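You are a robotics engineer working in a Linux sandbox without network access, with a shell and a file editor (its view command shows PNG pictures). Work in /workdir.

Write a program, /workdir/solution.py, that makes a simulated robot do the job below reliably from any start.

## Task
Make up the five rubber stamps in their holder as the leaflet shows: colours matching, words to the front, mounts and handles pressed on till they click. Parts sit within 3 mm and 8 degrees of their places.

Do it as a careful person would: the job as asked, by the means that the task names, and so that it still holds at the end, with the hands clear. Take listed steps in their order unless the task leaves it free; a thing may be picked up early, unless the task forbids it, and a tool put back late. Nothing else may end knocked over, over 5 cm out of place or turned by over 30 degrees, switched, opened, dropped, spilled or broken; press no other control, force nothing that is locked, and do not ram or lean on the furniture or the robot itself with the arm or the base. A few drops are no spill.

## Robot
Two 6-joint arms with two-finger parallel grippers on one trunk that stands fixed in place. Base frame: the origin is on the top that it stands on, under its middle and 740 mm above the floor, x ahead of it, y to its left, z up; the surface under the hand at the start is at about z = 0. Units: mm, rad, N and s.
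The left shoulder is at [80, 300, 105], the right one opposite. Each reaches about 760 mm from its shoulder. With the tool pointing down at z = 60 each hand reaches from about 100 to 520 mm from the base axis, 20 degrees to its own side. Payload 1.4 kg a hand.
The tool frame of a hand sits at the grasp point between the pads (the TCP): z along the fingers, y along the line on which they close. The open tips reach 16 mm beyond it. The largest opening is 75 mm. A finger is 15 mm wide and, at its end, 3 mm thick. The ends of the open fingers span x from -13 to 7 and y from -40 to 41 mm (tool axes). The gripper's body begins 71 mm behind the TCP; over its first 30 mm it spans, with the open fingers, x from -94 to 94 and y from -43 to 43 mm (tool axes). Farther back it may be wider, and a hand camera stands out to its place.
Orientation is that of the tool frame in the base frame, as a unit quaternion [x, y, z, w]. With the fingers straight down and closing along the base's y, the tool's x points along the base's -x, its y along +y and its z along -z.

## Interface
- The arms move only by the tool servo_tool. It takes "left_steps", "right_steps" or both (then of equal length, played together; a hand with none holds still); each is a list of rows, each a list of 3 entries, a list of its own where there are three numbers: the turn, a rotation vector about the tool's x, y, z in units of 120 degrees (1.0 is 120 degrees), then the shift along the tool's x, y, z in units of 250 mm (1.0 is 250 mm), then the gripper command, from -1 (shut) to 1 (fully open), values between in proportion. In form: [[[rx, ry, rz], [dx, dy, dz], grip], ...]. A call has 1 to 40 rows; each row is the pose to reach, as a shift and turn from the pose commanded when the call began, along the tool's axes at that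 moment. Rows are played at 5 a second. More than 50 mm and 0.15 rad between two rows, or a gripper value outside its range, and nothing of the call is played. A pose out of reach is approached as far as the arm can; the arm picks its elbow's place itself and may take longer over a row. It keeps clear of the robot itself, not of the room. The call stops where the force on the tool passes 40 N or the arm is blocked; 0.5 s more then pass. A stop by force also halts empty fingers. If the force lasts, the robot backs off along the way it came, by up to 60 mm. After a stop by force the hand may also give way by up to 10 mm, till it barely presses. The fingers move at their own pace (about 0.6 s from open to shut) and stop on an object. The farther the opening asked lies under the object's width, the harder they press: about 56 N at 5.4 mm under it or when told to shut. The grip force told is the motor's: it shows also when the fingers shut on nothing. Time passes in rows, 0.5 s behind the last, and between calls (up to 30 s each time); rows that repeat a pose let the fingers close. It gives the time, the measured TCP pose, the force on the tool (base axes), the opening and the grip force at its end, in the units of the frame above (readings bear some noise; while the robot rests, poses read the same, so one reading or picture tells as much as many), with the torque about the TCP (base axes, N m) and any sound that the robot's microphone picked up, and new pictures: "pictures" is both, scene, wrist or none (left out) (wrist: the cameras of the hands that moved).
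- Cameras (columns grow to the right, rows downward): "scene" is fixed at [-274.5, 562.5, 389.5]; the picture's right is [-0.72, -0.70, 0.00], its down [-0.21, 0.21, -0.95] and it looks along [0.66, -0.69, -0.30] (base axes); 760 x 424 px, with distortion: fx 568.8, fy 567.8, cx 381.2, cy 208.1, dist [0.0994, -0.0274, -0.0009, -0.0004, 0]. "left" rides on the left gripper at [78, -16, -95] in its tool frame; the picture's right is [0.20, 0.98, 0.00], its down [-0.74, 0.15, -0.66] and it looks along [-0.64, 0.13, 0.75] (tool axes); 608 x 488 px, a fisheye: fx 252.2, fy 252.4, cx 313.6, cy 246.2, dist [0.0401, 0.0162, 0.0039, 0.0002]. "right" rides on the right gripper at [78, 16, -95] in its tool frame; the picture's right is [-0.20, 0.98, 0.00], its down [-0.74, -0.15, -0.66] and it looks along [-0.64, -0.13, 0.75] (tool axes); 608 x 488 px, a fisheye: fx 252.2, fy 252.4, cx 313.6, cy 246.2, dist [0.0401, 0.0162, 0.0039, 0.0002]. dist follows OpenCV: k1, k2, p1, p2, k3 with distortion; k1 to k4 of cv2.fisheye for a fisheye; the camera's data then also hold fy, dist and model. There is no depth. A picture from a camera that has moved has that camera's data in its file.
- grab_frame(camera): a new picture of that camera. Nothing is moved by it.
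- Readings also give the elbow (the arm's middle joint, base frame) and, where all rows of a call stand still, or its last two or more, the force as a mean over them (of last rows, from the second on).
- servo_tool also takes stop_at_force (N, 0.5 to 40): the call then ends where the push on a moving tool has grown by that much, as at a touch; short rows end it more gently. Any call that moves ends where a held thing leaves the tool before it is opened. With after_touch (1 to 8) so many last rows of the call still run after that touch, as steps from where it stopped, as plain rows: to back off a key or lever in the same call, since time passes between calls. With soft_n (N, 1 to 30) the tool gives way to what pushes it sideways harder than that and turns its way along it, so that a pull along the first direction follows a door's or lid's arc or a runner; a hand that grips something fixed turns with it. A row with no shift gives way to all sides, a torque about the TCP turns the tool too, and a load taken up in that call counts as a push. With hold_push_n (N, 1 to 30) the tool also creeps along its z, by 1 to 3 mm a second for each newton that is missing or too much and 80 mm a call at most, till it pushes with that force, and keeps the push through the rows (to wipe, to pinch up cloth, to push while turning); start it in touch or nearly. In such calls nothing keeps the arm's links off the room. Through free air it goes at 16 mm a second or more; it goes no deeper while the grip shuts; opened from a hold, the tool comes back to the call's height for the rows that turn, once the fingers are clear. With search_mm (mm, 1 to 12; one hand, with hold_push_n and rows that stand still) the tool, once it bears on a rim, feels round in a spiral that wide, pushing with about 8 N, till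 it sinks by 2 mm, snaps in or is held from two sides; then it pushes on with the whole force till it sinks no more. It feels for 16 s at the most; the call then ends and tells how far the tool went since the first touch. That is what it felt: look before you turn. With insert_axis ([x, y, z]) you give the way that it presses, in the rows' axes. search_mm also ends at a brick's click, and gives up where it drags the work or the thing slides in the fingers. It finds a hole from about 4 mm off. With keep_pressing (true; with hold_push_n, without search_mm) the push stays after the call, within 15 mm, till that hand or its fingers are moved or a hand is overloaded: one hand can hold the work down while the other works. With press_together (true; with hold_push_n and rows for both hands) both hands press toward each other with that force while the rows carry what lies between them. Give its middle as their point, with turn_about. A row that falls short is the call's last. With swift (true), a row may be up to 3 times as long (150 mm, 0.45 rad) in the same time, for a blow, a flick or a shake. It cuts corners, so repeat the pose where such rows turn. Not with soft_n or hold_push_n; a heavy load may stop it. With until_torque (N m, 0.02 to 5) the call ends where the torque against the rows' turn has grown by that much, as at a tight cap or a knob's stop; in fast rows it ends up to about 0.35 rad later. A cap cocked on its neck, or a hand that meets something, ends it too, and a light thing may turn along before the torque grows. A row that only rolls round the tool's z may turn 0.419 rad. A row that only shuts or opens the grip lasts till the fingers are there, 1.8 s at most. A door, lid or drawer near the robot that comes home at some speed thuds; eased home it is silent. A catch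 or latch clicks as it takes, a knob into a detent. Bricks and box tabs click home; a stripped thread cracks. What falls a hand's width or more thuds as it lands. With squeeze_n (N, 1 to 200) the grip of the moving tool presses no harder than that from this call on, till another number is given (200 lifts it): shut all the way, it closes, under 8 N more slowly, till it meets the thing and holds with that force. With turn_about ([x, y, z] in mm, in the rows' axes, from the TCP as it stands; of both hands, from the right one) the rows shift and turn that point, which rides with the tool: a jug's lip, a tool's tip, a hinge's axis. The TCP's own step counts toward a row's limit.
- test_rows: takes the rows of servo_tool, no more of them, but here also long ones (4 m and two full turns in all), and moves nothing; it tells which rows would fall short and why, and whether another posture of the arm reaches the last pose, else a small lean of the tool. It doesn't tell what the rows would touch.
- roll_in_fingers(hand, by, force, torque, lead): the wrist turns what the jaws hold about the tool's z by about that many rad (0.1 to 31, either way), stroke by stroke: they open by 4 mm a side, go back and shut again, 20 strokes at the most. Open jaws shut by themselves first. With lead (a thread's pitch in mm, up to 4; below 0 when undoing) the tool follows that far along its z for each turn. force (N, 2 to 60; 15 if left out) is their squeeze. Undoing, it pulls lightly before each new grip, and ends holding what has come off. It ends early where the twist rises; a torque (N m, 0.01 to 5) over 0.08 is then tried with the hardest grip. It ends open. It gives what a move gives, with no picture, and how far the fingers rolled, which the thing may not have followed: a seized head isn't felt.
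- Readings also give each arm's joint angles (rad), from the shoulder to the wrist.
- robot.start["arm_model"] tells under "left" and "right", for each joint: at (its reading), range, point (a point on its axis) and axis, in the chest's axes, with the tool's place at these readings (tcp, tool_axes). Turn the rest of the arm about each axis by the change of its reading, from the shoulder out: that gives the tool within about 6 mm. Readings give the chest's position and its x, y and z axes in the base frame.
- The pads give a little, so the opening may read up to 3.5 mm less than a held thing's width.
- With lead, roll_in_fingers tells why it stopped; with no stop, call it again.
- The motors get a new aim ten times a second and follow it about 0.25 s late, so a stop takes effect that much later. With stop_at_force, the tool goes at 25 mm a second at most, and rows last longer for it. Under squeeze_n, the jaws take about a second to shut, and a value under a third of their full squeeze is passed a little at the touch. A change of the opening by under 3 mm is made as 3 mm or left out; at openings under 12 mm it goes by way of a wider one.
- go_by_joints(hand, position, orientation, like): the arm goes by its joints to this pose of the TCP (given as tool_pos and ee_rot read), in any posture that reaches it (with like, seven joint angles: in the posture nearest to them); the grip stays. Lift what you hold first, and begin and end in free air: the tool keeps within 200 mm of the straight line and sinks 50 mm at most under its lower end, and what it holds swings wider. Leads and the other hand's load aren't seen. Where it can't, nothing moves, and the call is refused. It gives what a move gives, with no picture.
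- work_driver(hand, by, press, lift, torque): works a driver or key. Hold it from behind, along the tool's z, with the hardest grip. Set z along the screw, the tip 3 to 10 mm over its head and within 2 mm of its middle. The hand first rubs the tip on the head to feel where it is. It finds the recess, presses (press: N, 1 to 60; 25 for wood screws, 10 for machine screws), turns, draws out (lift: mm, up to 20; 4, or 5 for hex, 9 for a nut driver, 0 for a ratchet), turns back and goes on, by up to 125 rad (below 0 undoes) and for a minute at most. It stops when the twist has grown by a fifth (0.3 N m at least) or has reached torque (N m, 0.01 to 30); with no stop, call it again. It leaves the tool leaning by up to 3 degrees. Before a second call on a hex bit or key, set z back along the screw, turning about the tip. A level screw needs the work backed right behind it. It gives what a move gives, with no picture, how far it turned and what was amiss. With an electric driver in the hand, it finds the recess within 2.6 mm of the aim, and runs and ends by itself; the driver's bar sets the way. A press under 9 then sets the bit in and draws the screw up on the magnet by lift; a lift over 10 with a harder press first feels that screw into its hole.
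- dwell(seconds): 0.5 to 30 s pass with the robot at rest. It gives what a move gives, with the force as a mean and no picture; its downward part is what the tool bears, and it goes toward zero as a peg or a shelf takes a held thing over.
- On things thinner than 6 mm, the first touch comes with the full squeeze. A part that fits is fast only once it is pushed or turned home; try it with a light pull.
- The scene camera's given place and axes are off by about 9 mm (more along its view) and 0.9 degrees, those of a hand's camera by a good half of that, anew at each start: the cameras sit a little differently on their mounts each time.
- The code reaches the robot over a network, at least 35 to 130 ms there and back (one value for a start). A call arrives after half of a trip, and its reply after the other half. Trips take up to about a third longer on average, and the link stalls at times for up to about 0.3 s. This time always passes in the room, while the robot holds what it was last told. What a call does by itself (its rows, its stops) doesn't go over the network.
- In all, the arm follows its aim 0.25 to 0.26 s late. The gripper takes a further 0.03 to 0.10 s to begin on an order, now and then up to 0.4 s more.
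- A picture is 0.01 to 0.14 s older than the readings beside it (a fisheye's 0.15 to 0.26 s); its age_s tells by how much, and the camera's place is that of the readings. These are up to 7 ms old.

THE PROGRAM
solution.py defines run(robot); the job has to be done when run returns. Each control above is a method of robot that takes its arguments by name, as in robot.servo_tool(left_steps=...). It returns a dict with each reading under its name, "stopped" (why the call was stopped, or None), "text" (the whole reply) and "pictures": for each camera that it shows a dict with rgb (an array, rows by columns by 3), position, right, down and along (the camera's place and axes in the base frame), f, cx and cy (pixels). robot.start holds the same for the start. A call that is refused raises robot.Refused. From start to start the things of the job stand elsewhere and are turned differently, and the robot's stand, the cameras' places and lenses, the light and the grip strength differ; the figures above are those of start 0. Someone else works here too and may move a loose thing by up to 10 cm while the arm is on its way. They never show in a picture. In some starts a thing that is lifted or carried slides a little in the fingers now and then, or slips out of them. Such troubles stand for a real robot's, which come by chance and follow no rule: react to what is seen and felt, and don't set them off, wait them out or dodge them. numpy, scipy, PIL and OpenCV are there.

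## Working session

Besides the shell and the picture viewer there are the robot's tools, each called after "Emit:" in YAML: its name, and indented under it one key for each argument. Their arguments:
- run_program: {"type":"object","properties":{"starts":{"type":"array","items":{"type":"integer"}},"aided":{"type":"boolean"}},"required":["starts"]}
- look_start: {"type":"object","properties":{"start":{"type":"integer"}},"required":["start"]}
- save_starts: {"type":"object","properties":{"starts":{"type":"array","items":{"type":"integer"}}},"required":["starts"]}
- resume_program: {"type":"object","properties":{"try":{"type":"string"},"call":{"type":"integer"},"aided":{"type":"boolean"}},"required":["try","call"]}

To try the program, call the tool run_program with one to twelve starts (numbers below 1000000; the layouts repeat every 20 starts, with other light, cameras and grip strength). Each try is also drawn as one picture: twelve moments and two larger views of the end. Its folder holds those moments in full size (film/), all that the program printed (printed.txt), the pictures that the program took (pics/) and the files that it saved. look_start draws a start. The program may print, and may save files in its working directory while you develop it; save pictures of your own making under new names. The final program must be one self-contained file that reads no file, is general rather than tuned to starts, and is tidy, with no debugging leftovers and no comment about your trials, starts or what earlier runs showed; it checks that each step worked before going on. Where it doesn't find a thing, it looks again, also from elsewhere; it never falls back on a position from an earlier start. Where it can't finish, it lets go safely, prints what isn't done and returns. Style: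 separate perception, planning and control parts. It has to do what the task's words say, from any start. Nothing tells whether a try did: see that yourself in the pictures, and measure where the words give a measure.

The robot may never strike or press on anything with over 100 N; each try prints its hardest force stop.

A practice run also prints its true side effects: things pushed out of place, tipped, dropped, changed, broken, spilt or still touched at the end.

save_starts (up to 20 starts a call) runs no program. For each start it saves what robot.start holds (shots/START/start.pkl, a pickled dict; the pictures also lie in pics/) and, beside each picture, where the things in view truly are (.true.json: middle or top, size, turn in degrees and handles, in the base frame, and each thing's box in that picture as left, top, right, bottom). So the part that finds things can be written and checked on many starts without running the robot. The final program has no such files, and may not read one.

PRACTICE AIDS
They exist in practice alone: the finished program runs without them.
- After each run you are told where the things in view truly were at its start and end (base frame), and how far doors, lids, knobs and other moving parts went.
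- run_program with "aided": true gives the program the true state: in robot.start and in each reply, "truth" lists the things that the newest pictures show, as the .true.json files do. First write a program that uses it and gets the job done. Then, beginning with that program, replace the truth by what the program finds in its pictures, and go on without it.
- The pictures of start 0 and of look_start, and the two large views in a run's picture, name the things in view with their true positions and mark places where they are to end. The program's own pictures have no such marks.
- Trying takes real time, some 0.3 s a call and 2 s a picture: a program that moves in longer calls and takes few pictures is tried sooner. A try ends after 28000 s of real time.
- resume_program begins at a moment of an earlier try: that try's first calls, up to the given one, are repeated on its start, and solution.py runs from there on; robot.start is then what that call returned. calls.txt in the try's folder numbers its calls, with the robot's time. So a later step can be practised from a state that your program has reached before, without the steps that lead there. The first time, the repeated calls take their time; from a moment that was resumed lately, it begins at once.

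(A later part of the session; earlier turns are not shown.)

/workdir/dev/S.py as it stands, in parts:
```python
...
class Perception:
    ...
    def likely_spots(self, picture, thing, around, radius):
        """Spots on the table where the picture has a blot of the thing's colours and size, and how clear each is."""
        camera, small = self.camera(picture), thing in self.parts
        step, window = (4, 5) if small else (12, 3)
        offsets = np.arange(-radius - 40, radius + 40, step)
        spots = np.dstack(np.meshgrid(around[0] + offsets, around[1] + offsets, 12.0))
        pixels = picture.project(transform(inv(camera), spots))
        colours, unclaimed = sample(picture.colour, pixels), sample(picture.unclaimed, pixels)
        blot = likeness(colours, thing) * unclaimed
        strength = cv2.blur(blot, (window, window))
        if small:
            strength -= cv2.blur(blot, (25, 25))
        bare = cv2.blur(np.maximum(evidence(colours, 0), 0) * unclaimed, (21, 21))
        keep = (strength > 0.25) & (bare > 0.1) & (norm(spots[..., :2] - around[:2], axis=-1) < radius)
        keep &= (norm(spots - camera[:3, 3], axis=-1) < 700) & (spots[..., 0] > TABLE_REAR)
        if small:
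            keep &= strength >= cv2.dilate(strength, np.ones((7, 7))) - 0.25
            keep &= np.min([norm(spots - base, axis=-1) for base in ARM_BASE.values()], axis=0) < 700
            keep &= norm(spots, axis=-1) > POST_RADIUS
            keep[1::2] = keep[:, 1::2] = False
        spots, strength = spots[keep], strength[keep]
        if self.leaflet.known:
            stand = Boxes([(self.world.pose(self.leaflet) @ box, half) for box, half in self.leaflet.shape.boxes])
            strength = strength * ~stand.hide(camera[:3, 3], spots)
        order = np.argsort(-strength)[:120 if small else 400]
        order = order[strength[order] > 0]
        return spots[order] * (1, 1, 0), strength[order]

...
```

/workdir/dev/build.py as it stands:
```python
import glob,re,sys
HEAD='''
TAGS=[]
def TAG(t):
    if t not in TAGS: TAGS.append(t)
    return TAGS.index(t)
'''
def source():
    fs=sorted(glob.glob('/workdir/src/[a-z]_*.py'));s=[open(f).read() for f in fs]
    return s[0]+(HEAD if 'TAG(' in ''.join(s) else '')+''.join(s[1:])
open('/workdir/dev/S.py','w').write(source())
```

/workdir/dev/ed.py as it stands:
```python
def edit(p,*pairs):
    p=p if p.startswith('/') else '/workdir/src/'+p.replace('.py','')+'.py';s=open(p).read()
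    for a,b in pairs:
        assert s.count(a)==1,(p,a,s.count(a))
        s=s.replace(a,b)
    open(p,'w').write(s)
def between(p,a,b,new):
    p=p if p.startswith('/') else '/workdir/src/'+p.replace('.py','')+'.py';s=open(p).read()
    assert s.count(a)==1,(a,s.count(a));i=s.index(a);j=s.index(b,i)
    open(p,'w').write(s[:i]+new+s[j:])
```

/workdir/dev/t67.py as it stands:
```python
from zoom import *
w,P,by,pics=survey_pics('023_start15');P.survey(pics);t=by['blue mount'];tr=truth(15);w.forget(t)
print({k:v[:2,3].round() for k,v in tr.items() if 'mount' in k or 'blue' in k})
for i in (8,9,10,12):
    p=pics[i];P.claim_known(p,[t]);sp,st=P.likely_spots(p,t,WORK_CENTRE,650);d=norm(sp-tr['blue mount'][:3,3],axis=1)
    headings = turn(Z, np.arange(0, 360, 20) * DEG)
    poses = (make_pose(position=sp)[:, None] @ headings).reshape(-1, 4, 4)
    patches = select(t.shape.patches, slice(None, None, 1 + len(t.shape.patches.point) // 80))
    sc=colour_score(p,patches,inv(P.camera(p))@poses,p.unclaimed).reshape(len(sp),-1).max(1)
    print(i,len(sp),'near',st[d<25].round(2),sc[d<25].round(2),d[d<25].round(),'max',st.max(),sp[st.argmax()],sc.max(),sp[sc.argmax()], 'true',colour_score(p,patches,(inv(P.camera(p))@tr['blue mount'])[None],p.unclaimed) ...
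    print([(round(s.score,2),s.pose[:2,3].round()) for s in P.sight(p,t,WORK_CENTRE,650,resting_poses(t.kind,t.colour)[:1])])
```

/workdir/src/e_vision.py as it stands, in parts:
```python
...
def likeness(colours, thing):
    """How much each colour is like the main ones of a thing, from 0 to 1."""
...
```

View /workdir/pics/m.png

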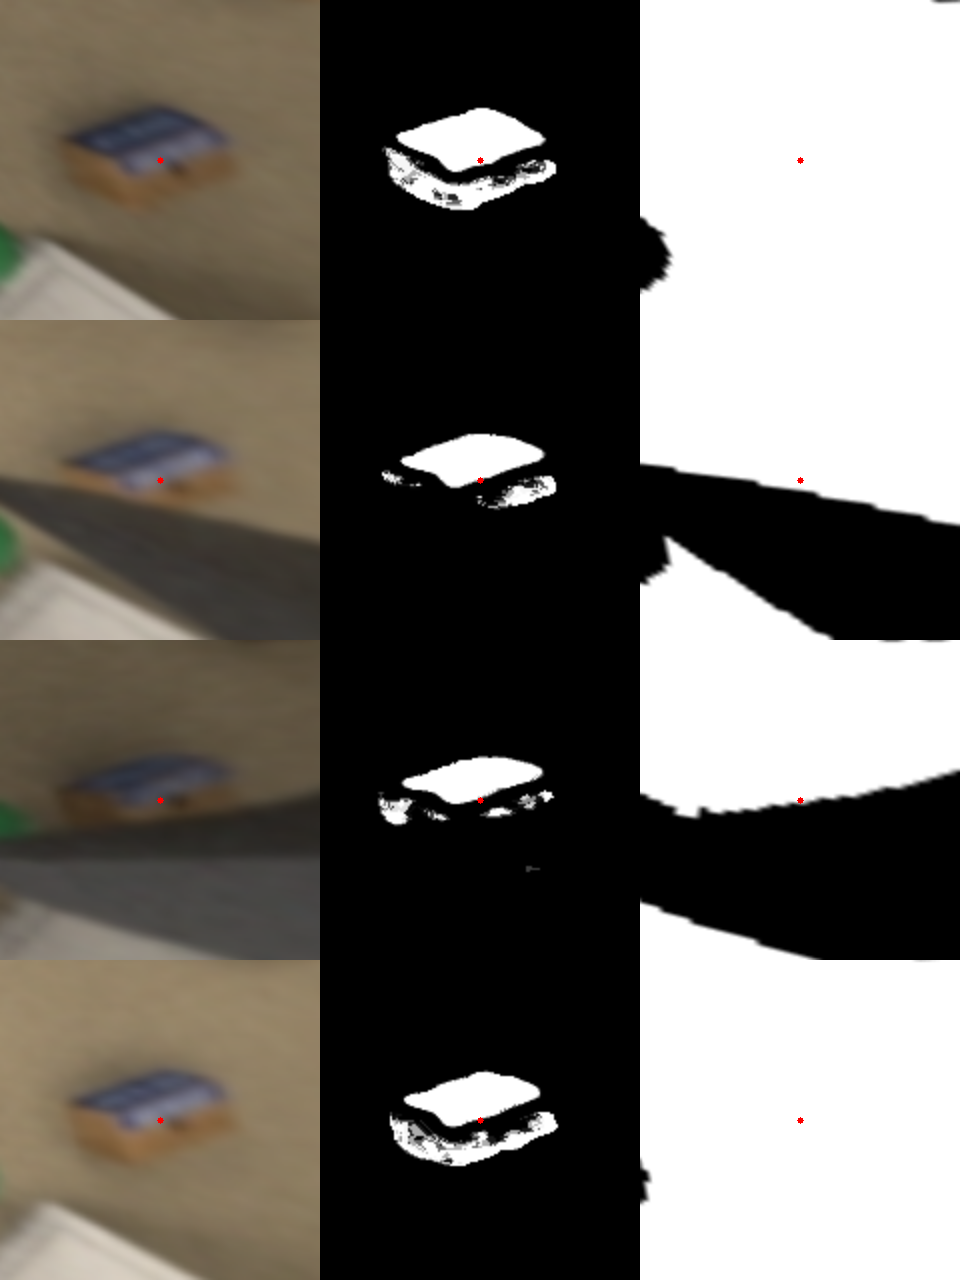

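```bash
cd /workdir/dev && export OMP_NUM_THREADS=1 && python - <<'E'
from ed import *
edit('f_perception',("""        blot = likeness(colours, thing) * unclaimed
        strength = cv2.blur(blot, (window, window))
""","""        blot = likeness(colours, thing) * unclaimed
        if thing.kind == 'mount':
            blot = cv2.morphologyEx(blot, cv2.MORPH_CLOSE, np.ones((3, 3)))
        strength = cv2.blur(blot, (window, window))
"""))
E
python build.py; timeout 500 python t67.py 2>&1 | tail -60; ls ../runs | tail -30
```

```text
{'blue die': array([192., 194.]), 'blue mount': array([ 621., -168.]), 'blue handle': array([ 418., -123.]), 'red mount': array([ 690., -279.]), 'green mount': array([ 473., -380.]), 'yellow mount': array([ 590., -299.]), 'white mount': array([ 530., -437.])}
8 28 near [0.74 0.74 0.74 0.73 0.73 0.73 0.73 0.73 0.73 0.73 0.69 0.65 0.65 0.64 0.64 0.61 0.57 0.56 0.53 0.52 0.49] [-0.43 -0.04 -0.09  0.03  0.06 -0.45 -0.42  0.46 -0.34  0.18 -0.2  -0.34 -0.51 -0.3  -0.14 -0.11  0.53 -0.09 -0.65  0.26 -0.31] [24. 24. 23. 15. 17. 17. 16.  7. 11. 11.  8. 18. 17. 22. 17. 12.  1. 19. 22.  8. 23.] max 0.7487095 [ 590. -168.    0.] 0.5267744575715093 [ 622. -168.    0.] true [0.54] 0.6636295007219097
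[(1.46, array([ 616., -169.]))]
9 11 near [0.82 0.8  0.72 0.72 0.72 0.66 0.65 0.65 0.63] [-0.42 -0.4  -0.25 -0.04 -0.08 -0.28 -0.35 -0.52 -0.46] [17. 11.  8. 19. 12. 18. 16. 17. 24.] max 0.81613886 [ 606. -176.    0.] -0.03538351227409672 [ 638. -176.    0.] true [0.24] 0.41406189762679696
[]
10 8 near [0.8  0.79 0.69 0.68 0.66 0.62 0.61] [-0.37 -0.41 -0.46 -0.35 -0.27 -0.49 -0.55] [11. 17. 16. 18.  8. 24. 17.] max 0.8017399 [ 614. -176.    0.] -0.23261626931909982 [ 582. -168.    0.] true [0.21] 0.33367002695078274
[]
12 24 near [0.77 0.77 0.7  0.69 0.67 0.67 0.67 0.66 0.66 0.65 0.65 0.64 0.6  0.54 0.53 0.49 0.48 0.45] [-0.31 -0.37  0.36 -0.09 -0.2  -0.12 -0.04  0.   -0.44 -0.34 -0.06 -0.42 -0.58 -0.21 -0.12 -0.29 -0.02 -0.16] [11. 17.  7. 15.  8. 24. 17. 11. 16. 18. 23. 24. 17. 23. 12. 22. 19. 17.] max 0.7748316 [ 614. -176.    0.] 0.3598127956179984 [ 614. -168.    0.] true [0.46] 0.5278561908379003
[(1.45, array([ 618., -170.]))]
018_start1
019_start0
019_start1
019_start19
019_start7
020_start19
021_start19
021_start8
022_start0
022_start1
023_start10
023_start12
023_start13
023_start15
023_start16
023_start17
023_start2
023_start3
023_start4
023_start5
023_start6
023_start9
024_start42
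024_start44
024_start46
024_start49
024_start51
024_start53
024_start54
024_start57
```

```bash
cd /workdir && sed -n 120,290p src/b_shapes.py; cat src/a_geometry.py
```

```text
        self.add_box((14, 14, 24), (0, 0, 22))
        self.add_box((6, 6, 10), (0, 0, 5))
        rings = []
        for k, ((z0, r0), (z1, r1)) in enumerate(zip(HANDLE_PROFILE, HANDLE_PROFILE[1:])):
            length = np.hypot(z1 - z0, r1 - r0)
            count = max(1, round(length / self.spacing))
            rings += [(z0 + (z1 - z0) * s, r0 + (r1 - r0) * s, (r0 - r1) / length, (z1 - z0) / length, length / count, k)
                      for s in (np.arange(count) + 0.5) / count]
        self.rings = np.array(rings)
        for z, radius, normal_z, normal_r, width, _ in rings:
            for angle in np.arange(0, 360, 36) * DEG + z:
                out = np.array([np.cos(angle), np.sin(angle), 0])
                self.patches.append(np.r_[out * radius + Z * z, (out * normal_r + Z * normal_z) * width * radius * 36 * DEG,
                                          MATERIALS.index(colour if z >= HANDLE_PEG - 0.1 else 'wood')])
        self.finish()

    @staticmethod
    def in_sight(eye, points):
        way = points[:, None] + unit(eye - points)[:, None] * np.arange(1.5, 50, 2.5)[:, None]
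        radius = np.interp(way[..., 2], *HANDLE_PROFILE.T, left=0, right=0)
        return (norm(way[..., :2], axis=-1) > radius - 0.15).all(1)

    def outline(self, eye):
        """The silhouette: it runs along the flanks and round the corners of the profile."""
        distance, bearing = norm(eye[:2]) + 1e-6, np.arctan2(eye[1], eye[0])
        found = []
        for z, radius, normal_z, normal_r, width, line in self.rings:
            cosine = (radius + normal_z / (normal_r + 1e-9) * (z - eye[2])) / distance
            for angle in bearing + np.arccos(cosine) * np.array([-1, 1]) if abs(cosine) < 1 else ():
                out = np.array([np.cos(angle), np.sin(angle), 0])
                found.append(np.r_[out * radius + Z * z, (Z * normal_r - out * normal_z) * width / 2,
                                   -(out * normal_r + Z * normal_z) * 3, line])
        steps = np.diff(HANDLE_PROFILE, axis=0)
        slopes = np.arctan2(-steps[:, 1], steps[:, 0])
        for k, ((z, radius), below, above) in enumerate(zip(HANDLE_PROFILE, np.r_[-np.pi / 2, slopes], slopes)):
            angles = bearing + np.linspace(0, 2 * np.pi, int(radius) * 2 + 2, endpoint=False)
            out = np.c_[np.cos(angles), np.sin(angles), 0 * angles]
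            points = out * radius + Z * z
            sight = unit(eye - points)
            facing = [(sight * (out * np.cos(s) + Z * np.sin(s))).sum(1) > 0 for s in (below, above)]
            along = np.cross(Z, out)
            inward = unit(np.cross(along, sight))
            inward *= -np.sign(inward @ Z * np.sin((below + above) / 2)
                               + (inward * out).sum(1) * np.cos((below + above) / 2))[:, None]
            found += list(np.c_[points, along * 1.2, inward * 3, 0 * angles + k][(facing[0] != facing[1]) & (above > below)])
        found = np.reshape(found, (-1, 10))
        found = found[self.in_sight(eye, found[:, :3]) & ((found[:, 2] > HANDLE_PEG - 0.1) | (abs(unit(eye)[2]) < 0.6))]
        return Edges(found[:, :3], found[:, 3:6], found[:, 6:9], found[:, 9])

    def surface(self, eye):
        patches = super().surface(eye)
        return select(patches, self.in_sight(eye, patches.point))


def select(record, keep):
    return type(record)(*(field[keep] for field in record))


def die_shape(colour):
    x, y = np.array(FOOTPRINT[colour]) / 2
    shape = Shape(4.0)
    shape.add_box((2 * x, 2 * y, DIE_HEIGHT), (0, 0, DIE_HEIGHT / 2))
    shape.add_box((7, 7, DIE_PEG), (0, 0, DIE_HEIGHT + DIE_PEG / 2))
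    shape.add_face((0, y / 2 - 2, DIE_HEIGHT), X * x, Y * (y / 2 + 2), colour, (5, 5, 0, 4), (1, 1, 1, 1), 'top')
    shape.add_face((0, -y / 2 - 2, DIE_HEIGHT), X * x, Y * (y / 2 - 2), colour, (1.5, 1.5, 1.5, 0), (1, 1, 1, 1), 'word')
    shape.add_walls(x, y, 5.6, DIE_HEIGHT, colour, (4, 4, 2.5, 2.5), (1, 1, 0, 1), tag='plate')
    shape.add_walls(x, y, 1.5, 3.5, 'red', (0, 0, 1.2, 0), tag='rubber')
    shape.add_face((0, 0, 1.5), X * x, -Y * y, 'red', (2, 2, 2, 2), tag='under')
    return shape.finish()


def mount_shape(colour):
    x, y = np.array(FOOTPRINT[colour]) / 2
    height, label = MOUNT_HEIGHT, -4.5
    shape = Shape(4.0)
    shape.add_box((2 * x, 2 * y, height), (0, 0, height / 2))
    shape.add_face((0, (y + label) / 2, height), X * x, Y * (y - label) / 2, 'wood', (5, 5, 0, 4), tag='top')
    for sign in (-1, 1):
        shape.add_edge((sign * 5, label, height), (sign * (x - 1), label, height), Z, Y * 4, tag='label border')
    shape.add_face((0, (1 - y + label) / 2, height), X * (x - 1), Y * (y - 1 + label) / 2, colour, (0, 0, 1, 0), tag='toplabel')
    shape.add_face((0, -y, height / 2), X * (x - 1), Z * (height / 2 - 1.5), colour, (0, 0, 1.5, 1.5), tag='frontlabel')
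    shape.add_walls(x, y, 0, height, 'wood', (5, 5, 5, 5), sides=(X, Y, -X), tag='wall')
    shape.add_face((0, 0, 0), X * x, -Y * y, 'wood', (5, 5, 5, 5), tag='under')
    shape.add_circle(Z * height, 4.0, Z, -3, 'hole')
    shape.add_circle(Z * 0, 4.0, -Z, -3, 'lower hole')
    return shape.finish()


def holder_shape():
    x, y, height = HOLDER_SIZE[0] / 2, HOLDER_SIZE[1] / 2, HOLDER_SIZE[2]
    floor = height - POCKET_DEPTH
    shape = Shape(8.0)
    shape.add_box((2 * x, 2 * y, floor), (0, 0, floor / 2))
    shape.add_face((0, 0, height), X * x, Y * y, None, (5, 5, 7, 7), tag='top')
    shape.add_walls(x, y, 0, height, 'slate', (6, 6, 4, 0), tag='wall')
    bars = [-x]
    for colour in COLOURS:
        middle, (a, b) = POCKET_X[colour], np.array(FOOTPRINT[colour]) / 2 + POCKET_PLAY
        bars += [middle - a, middle + a]
        shape.add_face((middle, 0, floor), X * a, Y * b, 'pocket')
        for sign in (-1, 1):
            shape.add_edge((middle + sign * a, -b, height), (middle + sign * a, b, height), Z, X * sign * 5, tag='pocket x')
            shape.add_edge((middle - a, sign * b, height), (middle + a, sign * b, height), Z, Y * sign * 7, tag='pocket y')
            shape.add_face((middle, sign * (y + b) / 2, height), X * a, Y * (y - b) / 2, 'slate')
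            shape.add_box((2 * a, y - b, POCKET_DEPTH), (middle, sign * (y + b) / 2, (floor + height) / 2))
    for left, right in np.reshape(bars + [x], (-1, 2)):
        shape.add_face(((left + right) / 2, 0, height), X * (right - left) / 2, Y * y, 'slate')
        shape.add_box((right - left, 2 * y, POCKET_DEPTH), ((left + right) / 2, 0, (floor + height) / 2))
    return shape.finish()


def rack_shape():
    x, y, height = RACK_SIZE[0] / 2, RACK_SIZE[1] / 2, RACK_SIZE[2]
    shape = Shape(8.0)
    shape.add_box(RACK_SIZE, (0, 0, height / 2))
    shape.add_face((0, 0, height), X * x, Y * y, 'brown', (8, 8, 8, 8), tag='top')
    shape.add_walls(x, y, 0, height, 'brown', (6, 6, 6, 0), tag='wall')
    return shape.finish()


def leaflet_shape():
    """The stand, from the middle of the lower edge of its sheet; the room ends behind it."""
    width, length = LEAFLET_SIZE
    up = LEAFLET_SHEET[:3, 1] * length
    shape = Shape(15.0)
    shape.add_face(up / 2, X * width / 2, up / 2, None, (5, 5, 4, 5), tag='sheet')
    shape.boxes.append((LEAFLET_SHEET @ shift(0, length / 2, -10), np.array([width / 2, length / 2, 10])))
    shape.add_box((width, LEAFLET_DEPTH, 4), (0, LEAFLET_DEPTH / 2, 2))
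    shape.add_box((width, LEAFLET_DEPTH - up[1], up[2]), (0, (LEAFLET_DEPTH + up[1]) / 2, up[2] / 2))
    shape.add_box((3000, 100, 1500), (0, LEAFLET_DEPTH + 50, 0))
    return shape.finish()


@lru_cache(maxsize=8)
def finger_shape(opening):
    """The outline of both fingers in the tool's frame, as the wrist camera sees it."""
    shape = Shape(4.0)
    towards_camera = unit(X - Z)
    for sign in (-1, 1):
        corners = (FINGER_OUTLINE + Y * opening / 2) * (1, sign, 1)
        for k, (start, end, inward) in enumerate(zip(corners, corners[1:], (X * 5, -Z * 4, -Z * 4, -Y * sign * 2.5, -Y * sign * 4))):
            shape.add_edge(start, end, towards_camera, inward, tag='finger %d' % k)
    return shape.finish()


def centre_of(shape):
    return shape.patches.point.mean(0)


def resting_poses(kind, colour):
    """How a thing can lie on a level surface with its middle over the origin; the usual way first."""
    if kind == 'handle':
        return [shift(0, 0, 11.4) @ turn(Y, 80.6 * DEG) @ shift(z=-29), np.eye(4), shift(z=HANDLE_PROFILE[-1, 0]) @ DOWN]
    if kind not in ('die', 'mount'):
        return [np.eye(4)]
    x, y = np.array(FOOTPRINT[colour]) / 2
    z = (DIE_HEIGHT if kind == 'die' else MOUNT_HEIGHT) / 2
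    ways = [(X, 0, z), (X, 90, y), (X, -90, y), (Y, 90, x), (Y, -90, x)]
    if kind == 'mount':
        ways.append((X, 180, z))
    else:
        slope = np.arctan2(DIE_PEG, y - 3.5)
        ways += [(X, 180 + sign * slope / DEG, y * np.sin(slope) + z * np.cos(slope)) for sign in (-1, 1)]
    return [shift(z=height) @ turn(axis, angle * DEG) @ shift(z=-z) for axis, angle, height in ways]


"""Make up five rubber stamps in their holder: all dies, then all mounts, then all handles.

Perception  fits models of the things to the wrist pictures; one Kalman filter keeps the poses
            of the things together with the errors of both arms and their cameras.
Planning    chooses grasps, places to set a part down on the way, and clear paths.
Control     moves the arms, picks parts up, seats them and checks every step.

Lengths are in mm, angles in rad, forces in N. A pose is a 4 x 4 matrix, a twist is a shift
followed by a rotation vector. The x axis of a part runs along its word, its front is -y.
"""
import re
from collections import Counter, namedtuple
from contextlib import suppress
from functools import lru_cache, partial
from itertools import cycle, permutations, product

import cv2
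import numpy as np
from scipy.sparse.csgraph import dijkstra
from scipy.spatial import Delaunay
from scipy.spatial.distance import cdist
from scipy.spatial.transform import Rotation

# ======================================================================================
# Geometry
# ======================================================================================

DEG = np.pi / 180
X, Y, Z = np.eye(3)
inv = np.linalg.inv
norm = np.linalg.norm


def unit(vectors):
    return vectors / (norm(vectors, axis=-1, keepdims=True) + 1e-12)


def skew(v):
    return np.array([[0, -v[2], v[1]], [v[2], 0, -v[0]], [-v[1], v[0], 0]])


def make_pose(rotation=np.eye(3), position=(0, 0, 0)):
    shape = np.broadcast_shapes(np.shape(rotation)[:-2], np.shape(position)[:-1])
    pose = np.zeros(shape + (4, 4))
    pose[..., :3, :3], pose[..., :3, 3], pose[..., 3, 3] = rotation, position, 1
    return pose


def shift(x=0.0, y=0.0, z=0.0):
    return make_pose(position=np.stack(np.broadcast_arrays(x, y, z), -1))


def turn(axis, angle):
    k, angle = skew(axis), np.asarray(angle, float)[..., None, None]
    return make_pose(np.eye(3) + np.sin(angle) * k + (1 - np.cos(angle)) * (k @ k))


DOWN = turn(Y, np.pi)


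def from_twist(twist):
    twist = np.asarray(twist, float)
    return make_pose(Rotation.from_rotvec(twist[..., 3:]).as_matrix(), twist[..., :3])


def to_twist(pose):
    return np.concatenate([pose[..., :3, 3], Rotation.from_matrix(pose[..., :3, :3]).as_rotvec()], -1)


def adjoint(pose):
    """The matrix that takes twists from the pose's own axes to those of its parent."""
    matrix = np.zeros((6, 6))
    matrix[:3, :3] = matrix[3:, 3:] = pose[:3, :3]
    matrix[:3, 3:] = skew(pose[:3, 3]) @ pose[:3, :3]
    return matrix


def transform(pose, points):
    points = np.asarray(points, float)
    if pose.ndim == 2:
        return points @ pose[:3, :3].T + pose[:3, 3]
    return points @ np.swapaxes(pose[..., :3, :3], -1, -2) + pose[..., None, :3, 3]


def moved(pose, offset):
    """The pose shifted along its parent's axes."""
    return make_pose(position=offset) @ pose


def heading(pose):
    return np.arctan2(pose[..., 1, 0], pose[..., 0, 0])


def tilt(pose):
    """The angle between the z axes of a pose and of its parent."""
    return np.arccos(np.clip(pose[..., 2, 2], -1, 1))


def spread(shifts, degrees):
    """Covariance of a twist from its standard deviations."""
    return np.diag(np.r_[np.broadcast_to(shifts, 3), np.broadcast_to(degrees, 3) * DEG] ** 2)


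def in_own_axes(pose, covariance):
    """A twist covariance given along the parent's axes, restated along the pose's own."""
    change = np.kron(np.eye(2), pose[:3, :3].T)
    return change @ covariance @ change.T


class Boxes:
    """Oriented boxes that hide things from a camera and stand in the way of an arm."""

    def __init__(self, boxes):
        self.inverse = inv(np.reshape([pose for pose, _ in boxes], (-1, 4, 4)))
        self.half = np.reshape([half for _, half in boxes], (-1, 1, 3))

    def distance(self, points):
        """Signed distance of each point to the nearest box."""
        excess = np.abs(transform(self.inverse, points.reshape(-1, 3))) - self.half
        signed = norm(np.maximum(excess, 0), axis=-1) + np.minimum(excess.max(-1), 0)
        return signed.min(0, initial=1e3).reshape(points.shape[:-1])

    def hide(self, eye, points):
        """Whether a box lies between the eye and each point."""
        start = transform(self.inverse, eye[None])
        step = transform(self.inverse, points + unit(eye - points) * 1.5) - start + 1e-9
        one, other = (-self.half - start) / step, (self.half - start) / step
        enter = np.maximum(np.minimum(one, other).max(-1), 0)
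        leave = np.minimum(np.maximum(one, other).min(-1), 1)
        return (enter < leave).any(0)
```

```bash
cd /workdir && cat src/d_world.py src/h_control.py; cat dev/common.py
```

```text
# ======================================================================================
# Perception: the filter over arms, cameras and things
# ======================================================================================

ON_TABLE = spread((30, 30, 0.1), (0.1, 0.1, 15))
MODEL_ERROR = spread(0.15, 0.1)


class Frame(namedtuple('Frame', 'pose jacobian')):
    """A pose, and how it moves along its own axes with each number of the filter's state."""

    def then(self, step):
        return Frame(self.pose @ step, adjoint(inv(step)) @ self.jacobian)

    def seen_from(self, other):
        pose = inv(other.pose) @ self.pose
        return Frame(pose, self.jacobian - adjoint(inv(pose)) @ other.jacobian)


class Thing:
    """A thing in the room. Its parent is None for the table, the side of a hand, or another thing."""

    def __init__(self, kind, colour, shape):
        self.kind, self.colour, self.shape = kind, colour, shape
        self.name = f'{colour} {kind}' if colour else kind
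        self.parent, self.anchor = None, None
        self.sure = self.tumbled = False
        self.refuted = ()

    @property
    def known(self):
        return self.anchor is not None and (not isinstance(self.parent, Thing) or self.parent.known)


class World:
    """Extended Kalman filter over the errors of the arms and cameras and the poses of the things."""

    ARM_ERRORS = {
        'base': spread((25, 15, 8), 0.15),
        'joints': np.diag(np.array([0.6, 0.6, 0.7, 3.2, 2.0, 2.2]) * DEG) ** 2,
        'sag': np.diag(np.array([0, 0.04, 0.06, 0.3, 0.3, 0.3]) * DEG) ** 2,
        'play': np.diag(np.array([0.14, 0.08, 0.08, 0.12, 0.12, 0.12]) * DEG) ** 2,
        'tool': spread((0.5, 0.5, 1.5), 0.1),
        'camera': spread((3, 3, 6), 0.4),
    }
    TOOL_OFFSET = shift(z=-3.0)

    def __init__(self, things, start_joints):
        self.things = things
        keys = [(side, name) for side in SIDES for name in self.ARM_ERRORS] + things
        self.block = {key: slice(6 * i, 6 * i + 6) for i, key in enumerate(keys)}
        self.state = np.zeros(6 * len(keys))
        self.covariance = np.zeros((len(self.state),) * 2)
        self.joints = {}
        self.barred = {side: [] for side in SIDES}
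        for side in SIDES:
            for name, covariance in self.ARM_ERRORS.items():
                self.loosen((side, name), covariance)
            # However the hand is truly turned, its fingertips are near to where they are read.
            self.set_joints(side, start_joints[side])
            self.correct(lambda: self.frame(side), self.pose(side), np.eye(3, 6) / 2.0, np.zeros(3))

    def error(self, key):
        return self.state[self.block[key]]

    def loosen(self, key, covariance):
        self.covariance[self.block[key], self.block[key]] += covariance

    def set_joints(self, side, joints):
        """Take new readings. The farther an arm has moved, the less is known of its play."""
        travel = np.abs(joints - self.joints.get(side, joints)).max()
        kept, block = np.exp(-travel / 0.06), self.block[side, 'play']
        self.state[block] *= kept
        self.covariance[block] *= kept
        self.covariance[:, block] *= kept
        self.loosen((side, 'play'), self.ARM_ERRORS['play'] * (1 - kept ** 2))
        self.loosen((side, 'joints'), self.ARM_ERRORS['play'] * 0.05 * min(travel, 1))
        self.joints[side] = joints

    # ---- frames ----

    def varied(self, frame, key):
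        frame = frame.then(from_twist(self.error(key)))
        frame.jacobian[:, self.block[key]] += np.eye(6)
        return frame

    def true_joints(self, side, joints):
        return (joints + self.error((side, 'joints')) + self.error((side, 'play'))
                + self.error((side, 'sag')) * gravity_torques(side, joints))

    def base_error(self, side):
        return shift(*ARM_BASE[side]) @ from_twist(self.error((side, 'base'))) @ shift(*-ARM_BASE[side])

    def frame(self, of):
        """The frame of the table (None), of a hand (its side) or of a thing."""
        if of is None:
            return Frame(np.eye(4), np.zeros((6, len(self.state))))
        if of not in SIDES:
            return self.varied(self.frame(of.parent).then(of.anchor), of)
        return self.hand_frame(of, np.concatenate([self.joints[of], *(self.error((of, name)) for name in self.ARM_ERRORS)]).tobytes())

    @lru_cache(maxsize=64)
    def hand_frame(self, side, _cache_key):
        frame = self.varied(self.frame(None).then(shift(*ARM_BASE[side])), (side, 'base'))
        angles, torques = self.true_joints(side, self.joints[side]) - JOINT_ZEROS, gravity_torques(side, self.joints[side])
        for i, (link, axis) in enumerate(zip(LINKS, JOINT_AXES)):
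            frame = frame.then(shift(*link) @ turn(axis, angles[i]))
            for name, gain in (('joints', 1), ('play', 1), ('sag', torques[i])):
                frame.jacobian[3:, self.block[side, name].start + i] += axis * gain
        return self.varied(frame.then(FLANGE_TO_TOOL @ self.TOOL_OFFSET), (side, 'tool'))

    def camera_frame(self, side):
        return self.varied(self.frame(side).then(camera_mount(side)), (side, 'camera'))

    def pose(self, of):
        return self.pose(of.parent) @ self.local_pose(of) if isinstance(of, Thing) else self.frame(of).pose

    def local_pose(self, thing):
        """The pose of a thing in its parent's frame."""
        return thing.anchor @ from_twist(self.error(thing))

    def local_pose_in(self, thing, other):
        return inv(self.pose(other)) @ self.pose(thing)

    def middle(self, thing):
        return transform(self.pose(thing), centre_of(thing.shape))

    def with_riders(self, thing):
        """A thing and all that stands on it."""
        return [thing] + [rider for other in self.things if other.known and other.parent is thing for rider in self.with_riders(other)]

    def mount(self, side):
        return camera_mount(side) @ from_twist(self.error((side, 'camera')))

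    def uncertainty(self, frame):
        return frame.jacobian @ self.covariance @ frame.jacobian.T

    def true_frames(self, side, joints):
        """Where the links and the tool truly are at these readings."""
        frames = [self.base_error(side) @ frame for frame in link_frames(side, self.true_joints(side, joints))]
        return frames[:-1] + [frames[-1] @ self.TOOL_OFFSET @ from_twist(self.error((side, 'tool')))]

    def joints_for(self, side, pose):
        """The readings at which the tool truly has this pose."""
        tool = self.TOOL_OFFSET @ from_twist(self.error((side, 'tool')))
        true = inverse(side, inv(self.base_error(side)) @ pose @ inv(tool))
        return true - (self.true_joints(side, true) - true)

    def boxes(self, leave_out=()):
        poses = {thing: self.pose(thing) for thing in self.things if thing.known and thing not in leave_out}
        return [(pose @ box, half) for thing, pose in poses.items() for box, half in thing.shape.boxes]

    # ---- changes ----

    def save(self):
        return self.state.copy(), self.covariance.copy(), dict(self.joints), [dict(vars(thing)) for thing in self.things]

    def restore(self, saved):
        self.state, self.covariance, self.joints = (value.copy() for value in saved[:3])
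        for thing, fields in zip(self.things, saved[3]):
            vars(thing).update(fields)

    def put(self, thing, parent, pose, covariance):
        """Start afresh on a thing; pose and covariance are in the parent's axes."""
        block = self.block[thing]
        thing.parent, thing.anchor = parent, pose
        self.state[block] = self.covariance[block] = self.covariance[:, block] = 0
        self.loosen(thing, in_own_axes(pose, covariance))

    def forget(self, thing):
        """Drop what is known of a thing's place; what stands on it keeps its place on it."""
        thing.parent, thing.anchor, thing.sure = None, None, False

    def hand_over(self, thing, parent):
        """Leave a thing where it is, but let it ride with another parent from now on."""
        relative, block = self.frame(thing).seen_from(self.frame(parent)), self.block[thing]
        thing.parent, thing.anchor = parent, relative.pose
        self.state[block] = 0
        self.covariance[block] = relative.jacobian @ self.covariance
        self.covariance[:, block] = self.covariance @ relative.jacobian.T

    def unsettle(self, thing, covariance):
        """Allow that a thing has moved by so much along its parent's axes."""
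        self.loosen(thing, in_own_axes(self.local_pose(thing), covariance))

    def correct(self, predict, pose, rows, values, limit=np.inf):
        """Take in that `rows` times the twist from `pose` to the frame `predict()` equals `values`.

        Nothing changes if that is more surprising than `limit`; returns whether it was taken in.
        """
        before = self.state.copy()
        noise = np.eye(len(rows)) + rows @ MODEL_ERROR @ rows.T
        for _ in range(3):
            frame = predict()
            jacobian = rows @ frame.jacobian
            innovation = values - rows @ to_twist(inv(pose) @ frame.pose) + jacobian @ (self.state - before)
            weight = inv(jacobian @ self.covariance @ jacobian.T + noise)
            gain = self.covariance @ jacobian.T @ weight
            self.state = before + gain @ innovation
        self.surprise = innovation @ weight @ innovation
        if self.surprise > limit:
            self.state = before
            return False
        self.covariance -= gain @ (jacobian @ self.covariance)
        self.covariance = (self.covariance + self.covariance.T) / 2
        return True


# ======================================================================================
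# Control: one arm
# ======================================================================================

ROW_TURN, ROW_SHIFT, MAX_ROWS = 120 * DEG, 250.0, 40
JOINT_SLACK = np.array([0.6, 1.0, 0.9, 0.7, 0.5, 0.6]) * DEG


class Setback(Exception):
    """A step did not work out; it may be tried again in another way."""


class NotFound(Setback):
    """A thing was looked for everywhere in vain."""


def read_pose(reply, side):
    return make_pose(Rotation.from_quat(reply[f'{side}_ee_rot']).as_matrix(), reply[f'{side}_tool_pos'])


def line_between(start, end, step, angle=0.1):
    way = to_twist(inv(start) @ end)
    count = int(max(norm(way[:3]) / step, norm(way[3:]) / angle)) + 1
    return start @ from_twist(way * np.linspace(0, 1, count + 1)[1:, None])


class Arm:
    """Moves one arm to true poses, as far as the world knows the arm's errors."""

    def __init__(self, robot, side, world):
        self.robot, self.side, self.world = robot, side, world
        self.opening, self.least_width, self.clicks = MAX_OPENING, None, 0
        self.read(robot.start)
        self.aim = self.reading

    def read(self, reply):
        self.reading = read_pose(reply, self.side)
        self.joints = inverse(self.side, self.reading)
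        self.width = reply[f'{self.side}_gripper_width']
        self.force = np.array(reply[f'{self.side}_ft_force'])
        if reply.get('stopped'):
            self.aim = self.reading
        self.clicks += bool(re.search(r'heard:.*(snap|click)', reply['text']))
        self.world.set_joints(self.side, self.joints)
        if self.least_width is not None and self.width < self.least_width:
            raise Setback('it slipped out of the fingers')

    def pose(self):
        return self.world.pose(self.side)

    def play(self, poses, bearing_on=False):
        """Run through poses, given as they are to read. Returns whether the call was stopped.

        What the arm falls short by is made up in the next move, unless it may be `bearing_on` something.
        """
        poses = [*line_between(self.aim, poses[0], 45, 0.14), *poses[1:]]
        if len(poses) > MAX_ROWS:
            return self.play(poses[:MAX_ROWS], True) or self.play(poses[MAX_ROWS:], bearing_on)
        grip = 2 * self.opening / MAX_OPENING - 1
        rows = [[(twist[3:] / ROW_TURN).tolist(), (twist[:3] / ROW_SHIFT).tolist(), float(grip)]
                for twist in to_twist(inv(self.aim) @ np.array(poses))]
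        try:
            reply = self.robot.servo_tool(**{f'{self.side}_steps': rows})
        except self.robot.Refused as refusal:
            raise Setback(f'a move was refused: {refusal}') from None
        short = re.search(r'out of reach.*?row (\d+)', reply['text'])
        self.aim = poses[-1] if bearing_on and not short else read_pose(reply, self.side)
        self.read(reply)
        if short:
            self.world.barred[self.side].append(inverse(self.side, poses[int(short[1]) - 1]))
            raise Setback('the arm does not get there')
        return bool(reply['stopped'])

    def swing(self, joints):
        """Go to these readings with all joints turning evenly."""
        while True:
            steps = np.linspace(self.joints, joints, 60)
            poses = forward(self.side, steps)
            change = to_twist(inv(poses[:-1]) @ poses[1:])
            count = int(59 * max(norm(change[:, :3], axis=1).max() / 36, norm(change[:, 3:], axis=1).max() / 0.12)) + 2
            if self.play(forward(self.side, np.linspace(self.joints, joints, count + 1)[1:26])):
                raise Setback('the arm met something on its way')
            if count <= 25:
                return

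    def glide(self, pose, step=15.0):
        """Go straight to a true pose."""
        joints = self.world.joints_for(self.side, pose)
        if joint_room(joints) < 0.005:
            raise Setback('a pose is out of reach')
        poses = line_between(self.aim, forward(self.side, joints), step)
        self.play([*poses, poses[-1]])

    def descend(self, pose, start, end, bearing_on=False):
        """Come straight down between two heights over a true pose.

        Every joint backs off first, so that friction and play always leave it on the same side.
        """
        heights = np.r_[start + 5, np.arange(start, end, -1.5), end, end]
        high, *path = self.world.joints_for(self.side, moved(pose, Z * heights[:, None]))
        if joint_room(np.array([high, *path])).min() < 0.005:
            raise Setback('a pose is out of reach')
        back = (high - path[0]) * (0, 1, 1, 1, 0, 0)
        back = np.where(back > 0, 1, -1) * np.maximum(np.abs(back), JOINT_SLACK)
        poses = forward(self.side, np.r_[path[0] + back * np.c_[[1, 1, 2 / 3, 1 / 3]], path])
        clear = moved(self.aim, Z * max(poses[0, 2, 3] - self.aim[2, 3], 0))
        self.play([*line_between(self.aim, clear, 6), *line_between(clear, poses[0], 15), *poses[1:]], bearing_on)

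    def lower(self, depth):
        """Go on down without turning back."""
        poses = line_between(self.aim, moved(self.aim, -Z * depth), 1.0)
        self.play([*poses, poses[-1]], bearing_on=True)

    def come_down_to(self, pose, start):
        """Come straight down to a true pose, anew if the arm sags too far; returns how far above it the tool ends."""
        margin = 3.5
        for _ in range(3):
            self.descend(pose, start + 2, start - 2)
            self.descend(pose, start + 2, margin, bearing_on=True)
            for steps in range(4):
                self.rest()
                height = self.pose()[2, 3] - pose[2, 3]
                if height < 0.7 or steps == 3:
                    break
                self.lower(min(0.7 * height, 5))
            if height > -1:
                break
            margin -= height
        return height

    def set_opening(self, opening):
        self.opening = min(opening, MAX_OPENING)
        self.play([self.aim] * 2, bearing_on=True)

    def press(self, point):
        """Push straight down at a point, harder and harder until something clicks, then ease off.

        The joints are springs: each is aimed beyond its place by as much as its share of the load asks.
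        """
        rest, force = inverse(self.side, self.aim), 0
        give = give_under_load(self.world.true_frames(self.side, self.joints), point)
        for harder in PRESS_FORCES:
            forces, force = np.r_[np.arange(force + 4, harder, 4), harder, harder, harder], harder
            if self.play(forward(self.side, rest + give * forces[:, None]), bearing_on=True):
                return
            if self.clicks:
                break
        self.play(forward(self.side, rest + give * np.c_[[2 * force / 3, force / 3, 0, -1, -1]]), bearing_on=True)

    def rest(self):
        for _ in range(6):
            before = self.reading
            self.read(self.robot.dwell(seconds=0.5))
            if norm(self.reading[:3, 3] - before[:3, 3]) < 0.28:
                return

    def snapshot(self):
        """A picture from the wrist, once the arm has come to rest."""
        self.rest()
        return self.robot.grab_frame(camera=self.side)['pictures'][self.side]


import sys;sys.path.insert(0,'/workdir/dev')
import pickle,json,glob,time,os
from S import *
import S
np.set_printoptions(precision=2,suppress=True,linewidth=200)
WORD=dict(received='blue',urgent='red',copy='green',paid='yellow',void='white')
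def truth(start):
    d={}
    for f in glob.glob(f'/workdir/shots/{start%20}/pics/*.true.json'):
        for t in json.load(open(f))['things']: d[t['name']]=t
    out={}
    for n,t in d.items():
        w=n.split();c=t['centre'];M=shift(c[0],c[1],0)@turn(Z,t['yaw']*DEG)
        if w[-1]=='holder': out['holder']=M
        elif w[-1]=='die': out[w[0]+' die']=M
        elif w[-1]=='mount': out[WORD[w[0]]+' mount']=M
        elif w[-1]=='handle':
            if t['tilt']<10: out[w[0]+' handle']=M@shift(z=6)
            else: out['lying']=(w[0],np.array(c),t['yaw'])
    for k,c in enumerate(('red','yellow','white','blue','green')):
        if c+' handle' in out and ('rack' not in out or c=='white'): out['rack']=out[c+' handle']@shift(-(k-2)*62,0,-6)
    return out
def draw(pic,fits,scale=2,gain=True):
    im=pic.rgb[:380,:,::-1];im=np.clip(im*max(1,min(4,170/np.percentile(im,85))),0,255).astype(np.uint8)
    im=cv2.resize(im,None,fx=scale,fy=scale,interpolation=cv2.INTER_CUBIC)
    for f in fits:
        e,px,n,off,res,c=f.detail
        for p,r,cc in zip(px+n*(off-res)[:,None],res,c):
            cv2.circle(im,tuple(np.int32(((p+.5)*scale-.5)*16)),14,(0,255,0) if abs(r)<.9 and cc>.02 else (255,0,255),-1,16,4)
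    return im[::-1,::-1].copy()
def grid(ims,cols,out='/workdir/pics/m.png'):
    ims=list(ims)
    while len(ims)%cols: ims.append(ims[0]*0)
    cv2.imwrite(out,np.vstack([np.hstack(ims[i:i+cols]) for i in range(0,len(ims),cols)]))
def newthings():
    t=[Thing('holder','',holder_shape()),Thing('rack','',rack_shape())]
    for c in COLOURS: t+=[Thing('die',c,die_shape(c)),Thing('mount',c,mount_shape(c)),Thing('handle',c,HandleShape(c))]
    return t

def start_of(s): return pickle.load(open(f'/workdir/shots/{s%20}/start.pkl','rb'))
def read_joints(r,side): return inverse(side,make_pose(Rotation.from_quat(r[side+'_ee_rot']).as_matrix(),r[side+'_tool_pos']))
def new_world(s): st=start_of(s);return World(make_things(),{h:read_joints(st,h) for h in SIDES})
SHOW=np.array([(200,230,245),(255,80,0),(0,0,255),(0,170,0),(0,220,255),(255,255,255),(90,160,220),(30,70,130),(200,150,130),(120,70,60),(0,0,0)],np.uint8)
def classes(pic):
    e=evidence(pic.colour[:380,:,None],np.arange(len(MATERIALS)));im=SHOW[e.argmax(-1)];im[e.max(-1)<0]=(255,0,255);im[pic.usable[:380]==0]=90
    return im[::-1,::-1].copy()
def wrap(angle): return (angle + np.pi) % (2 * np.pi) - np.pi
```

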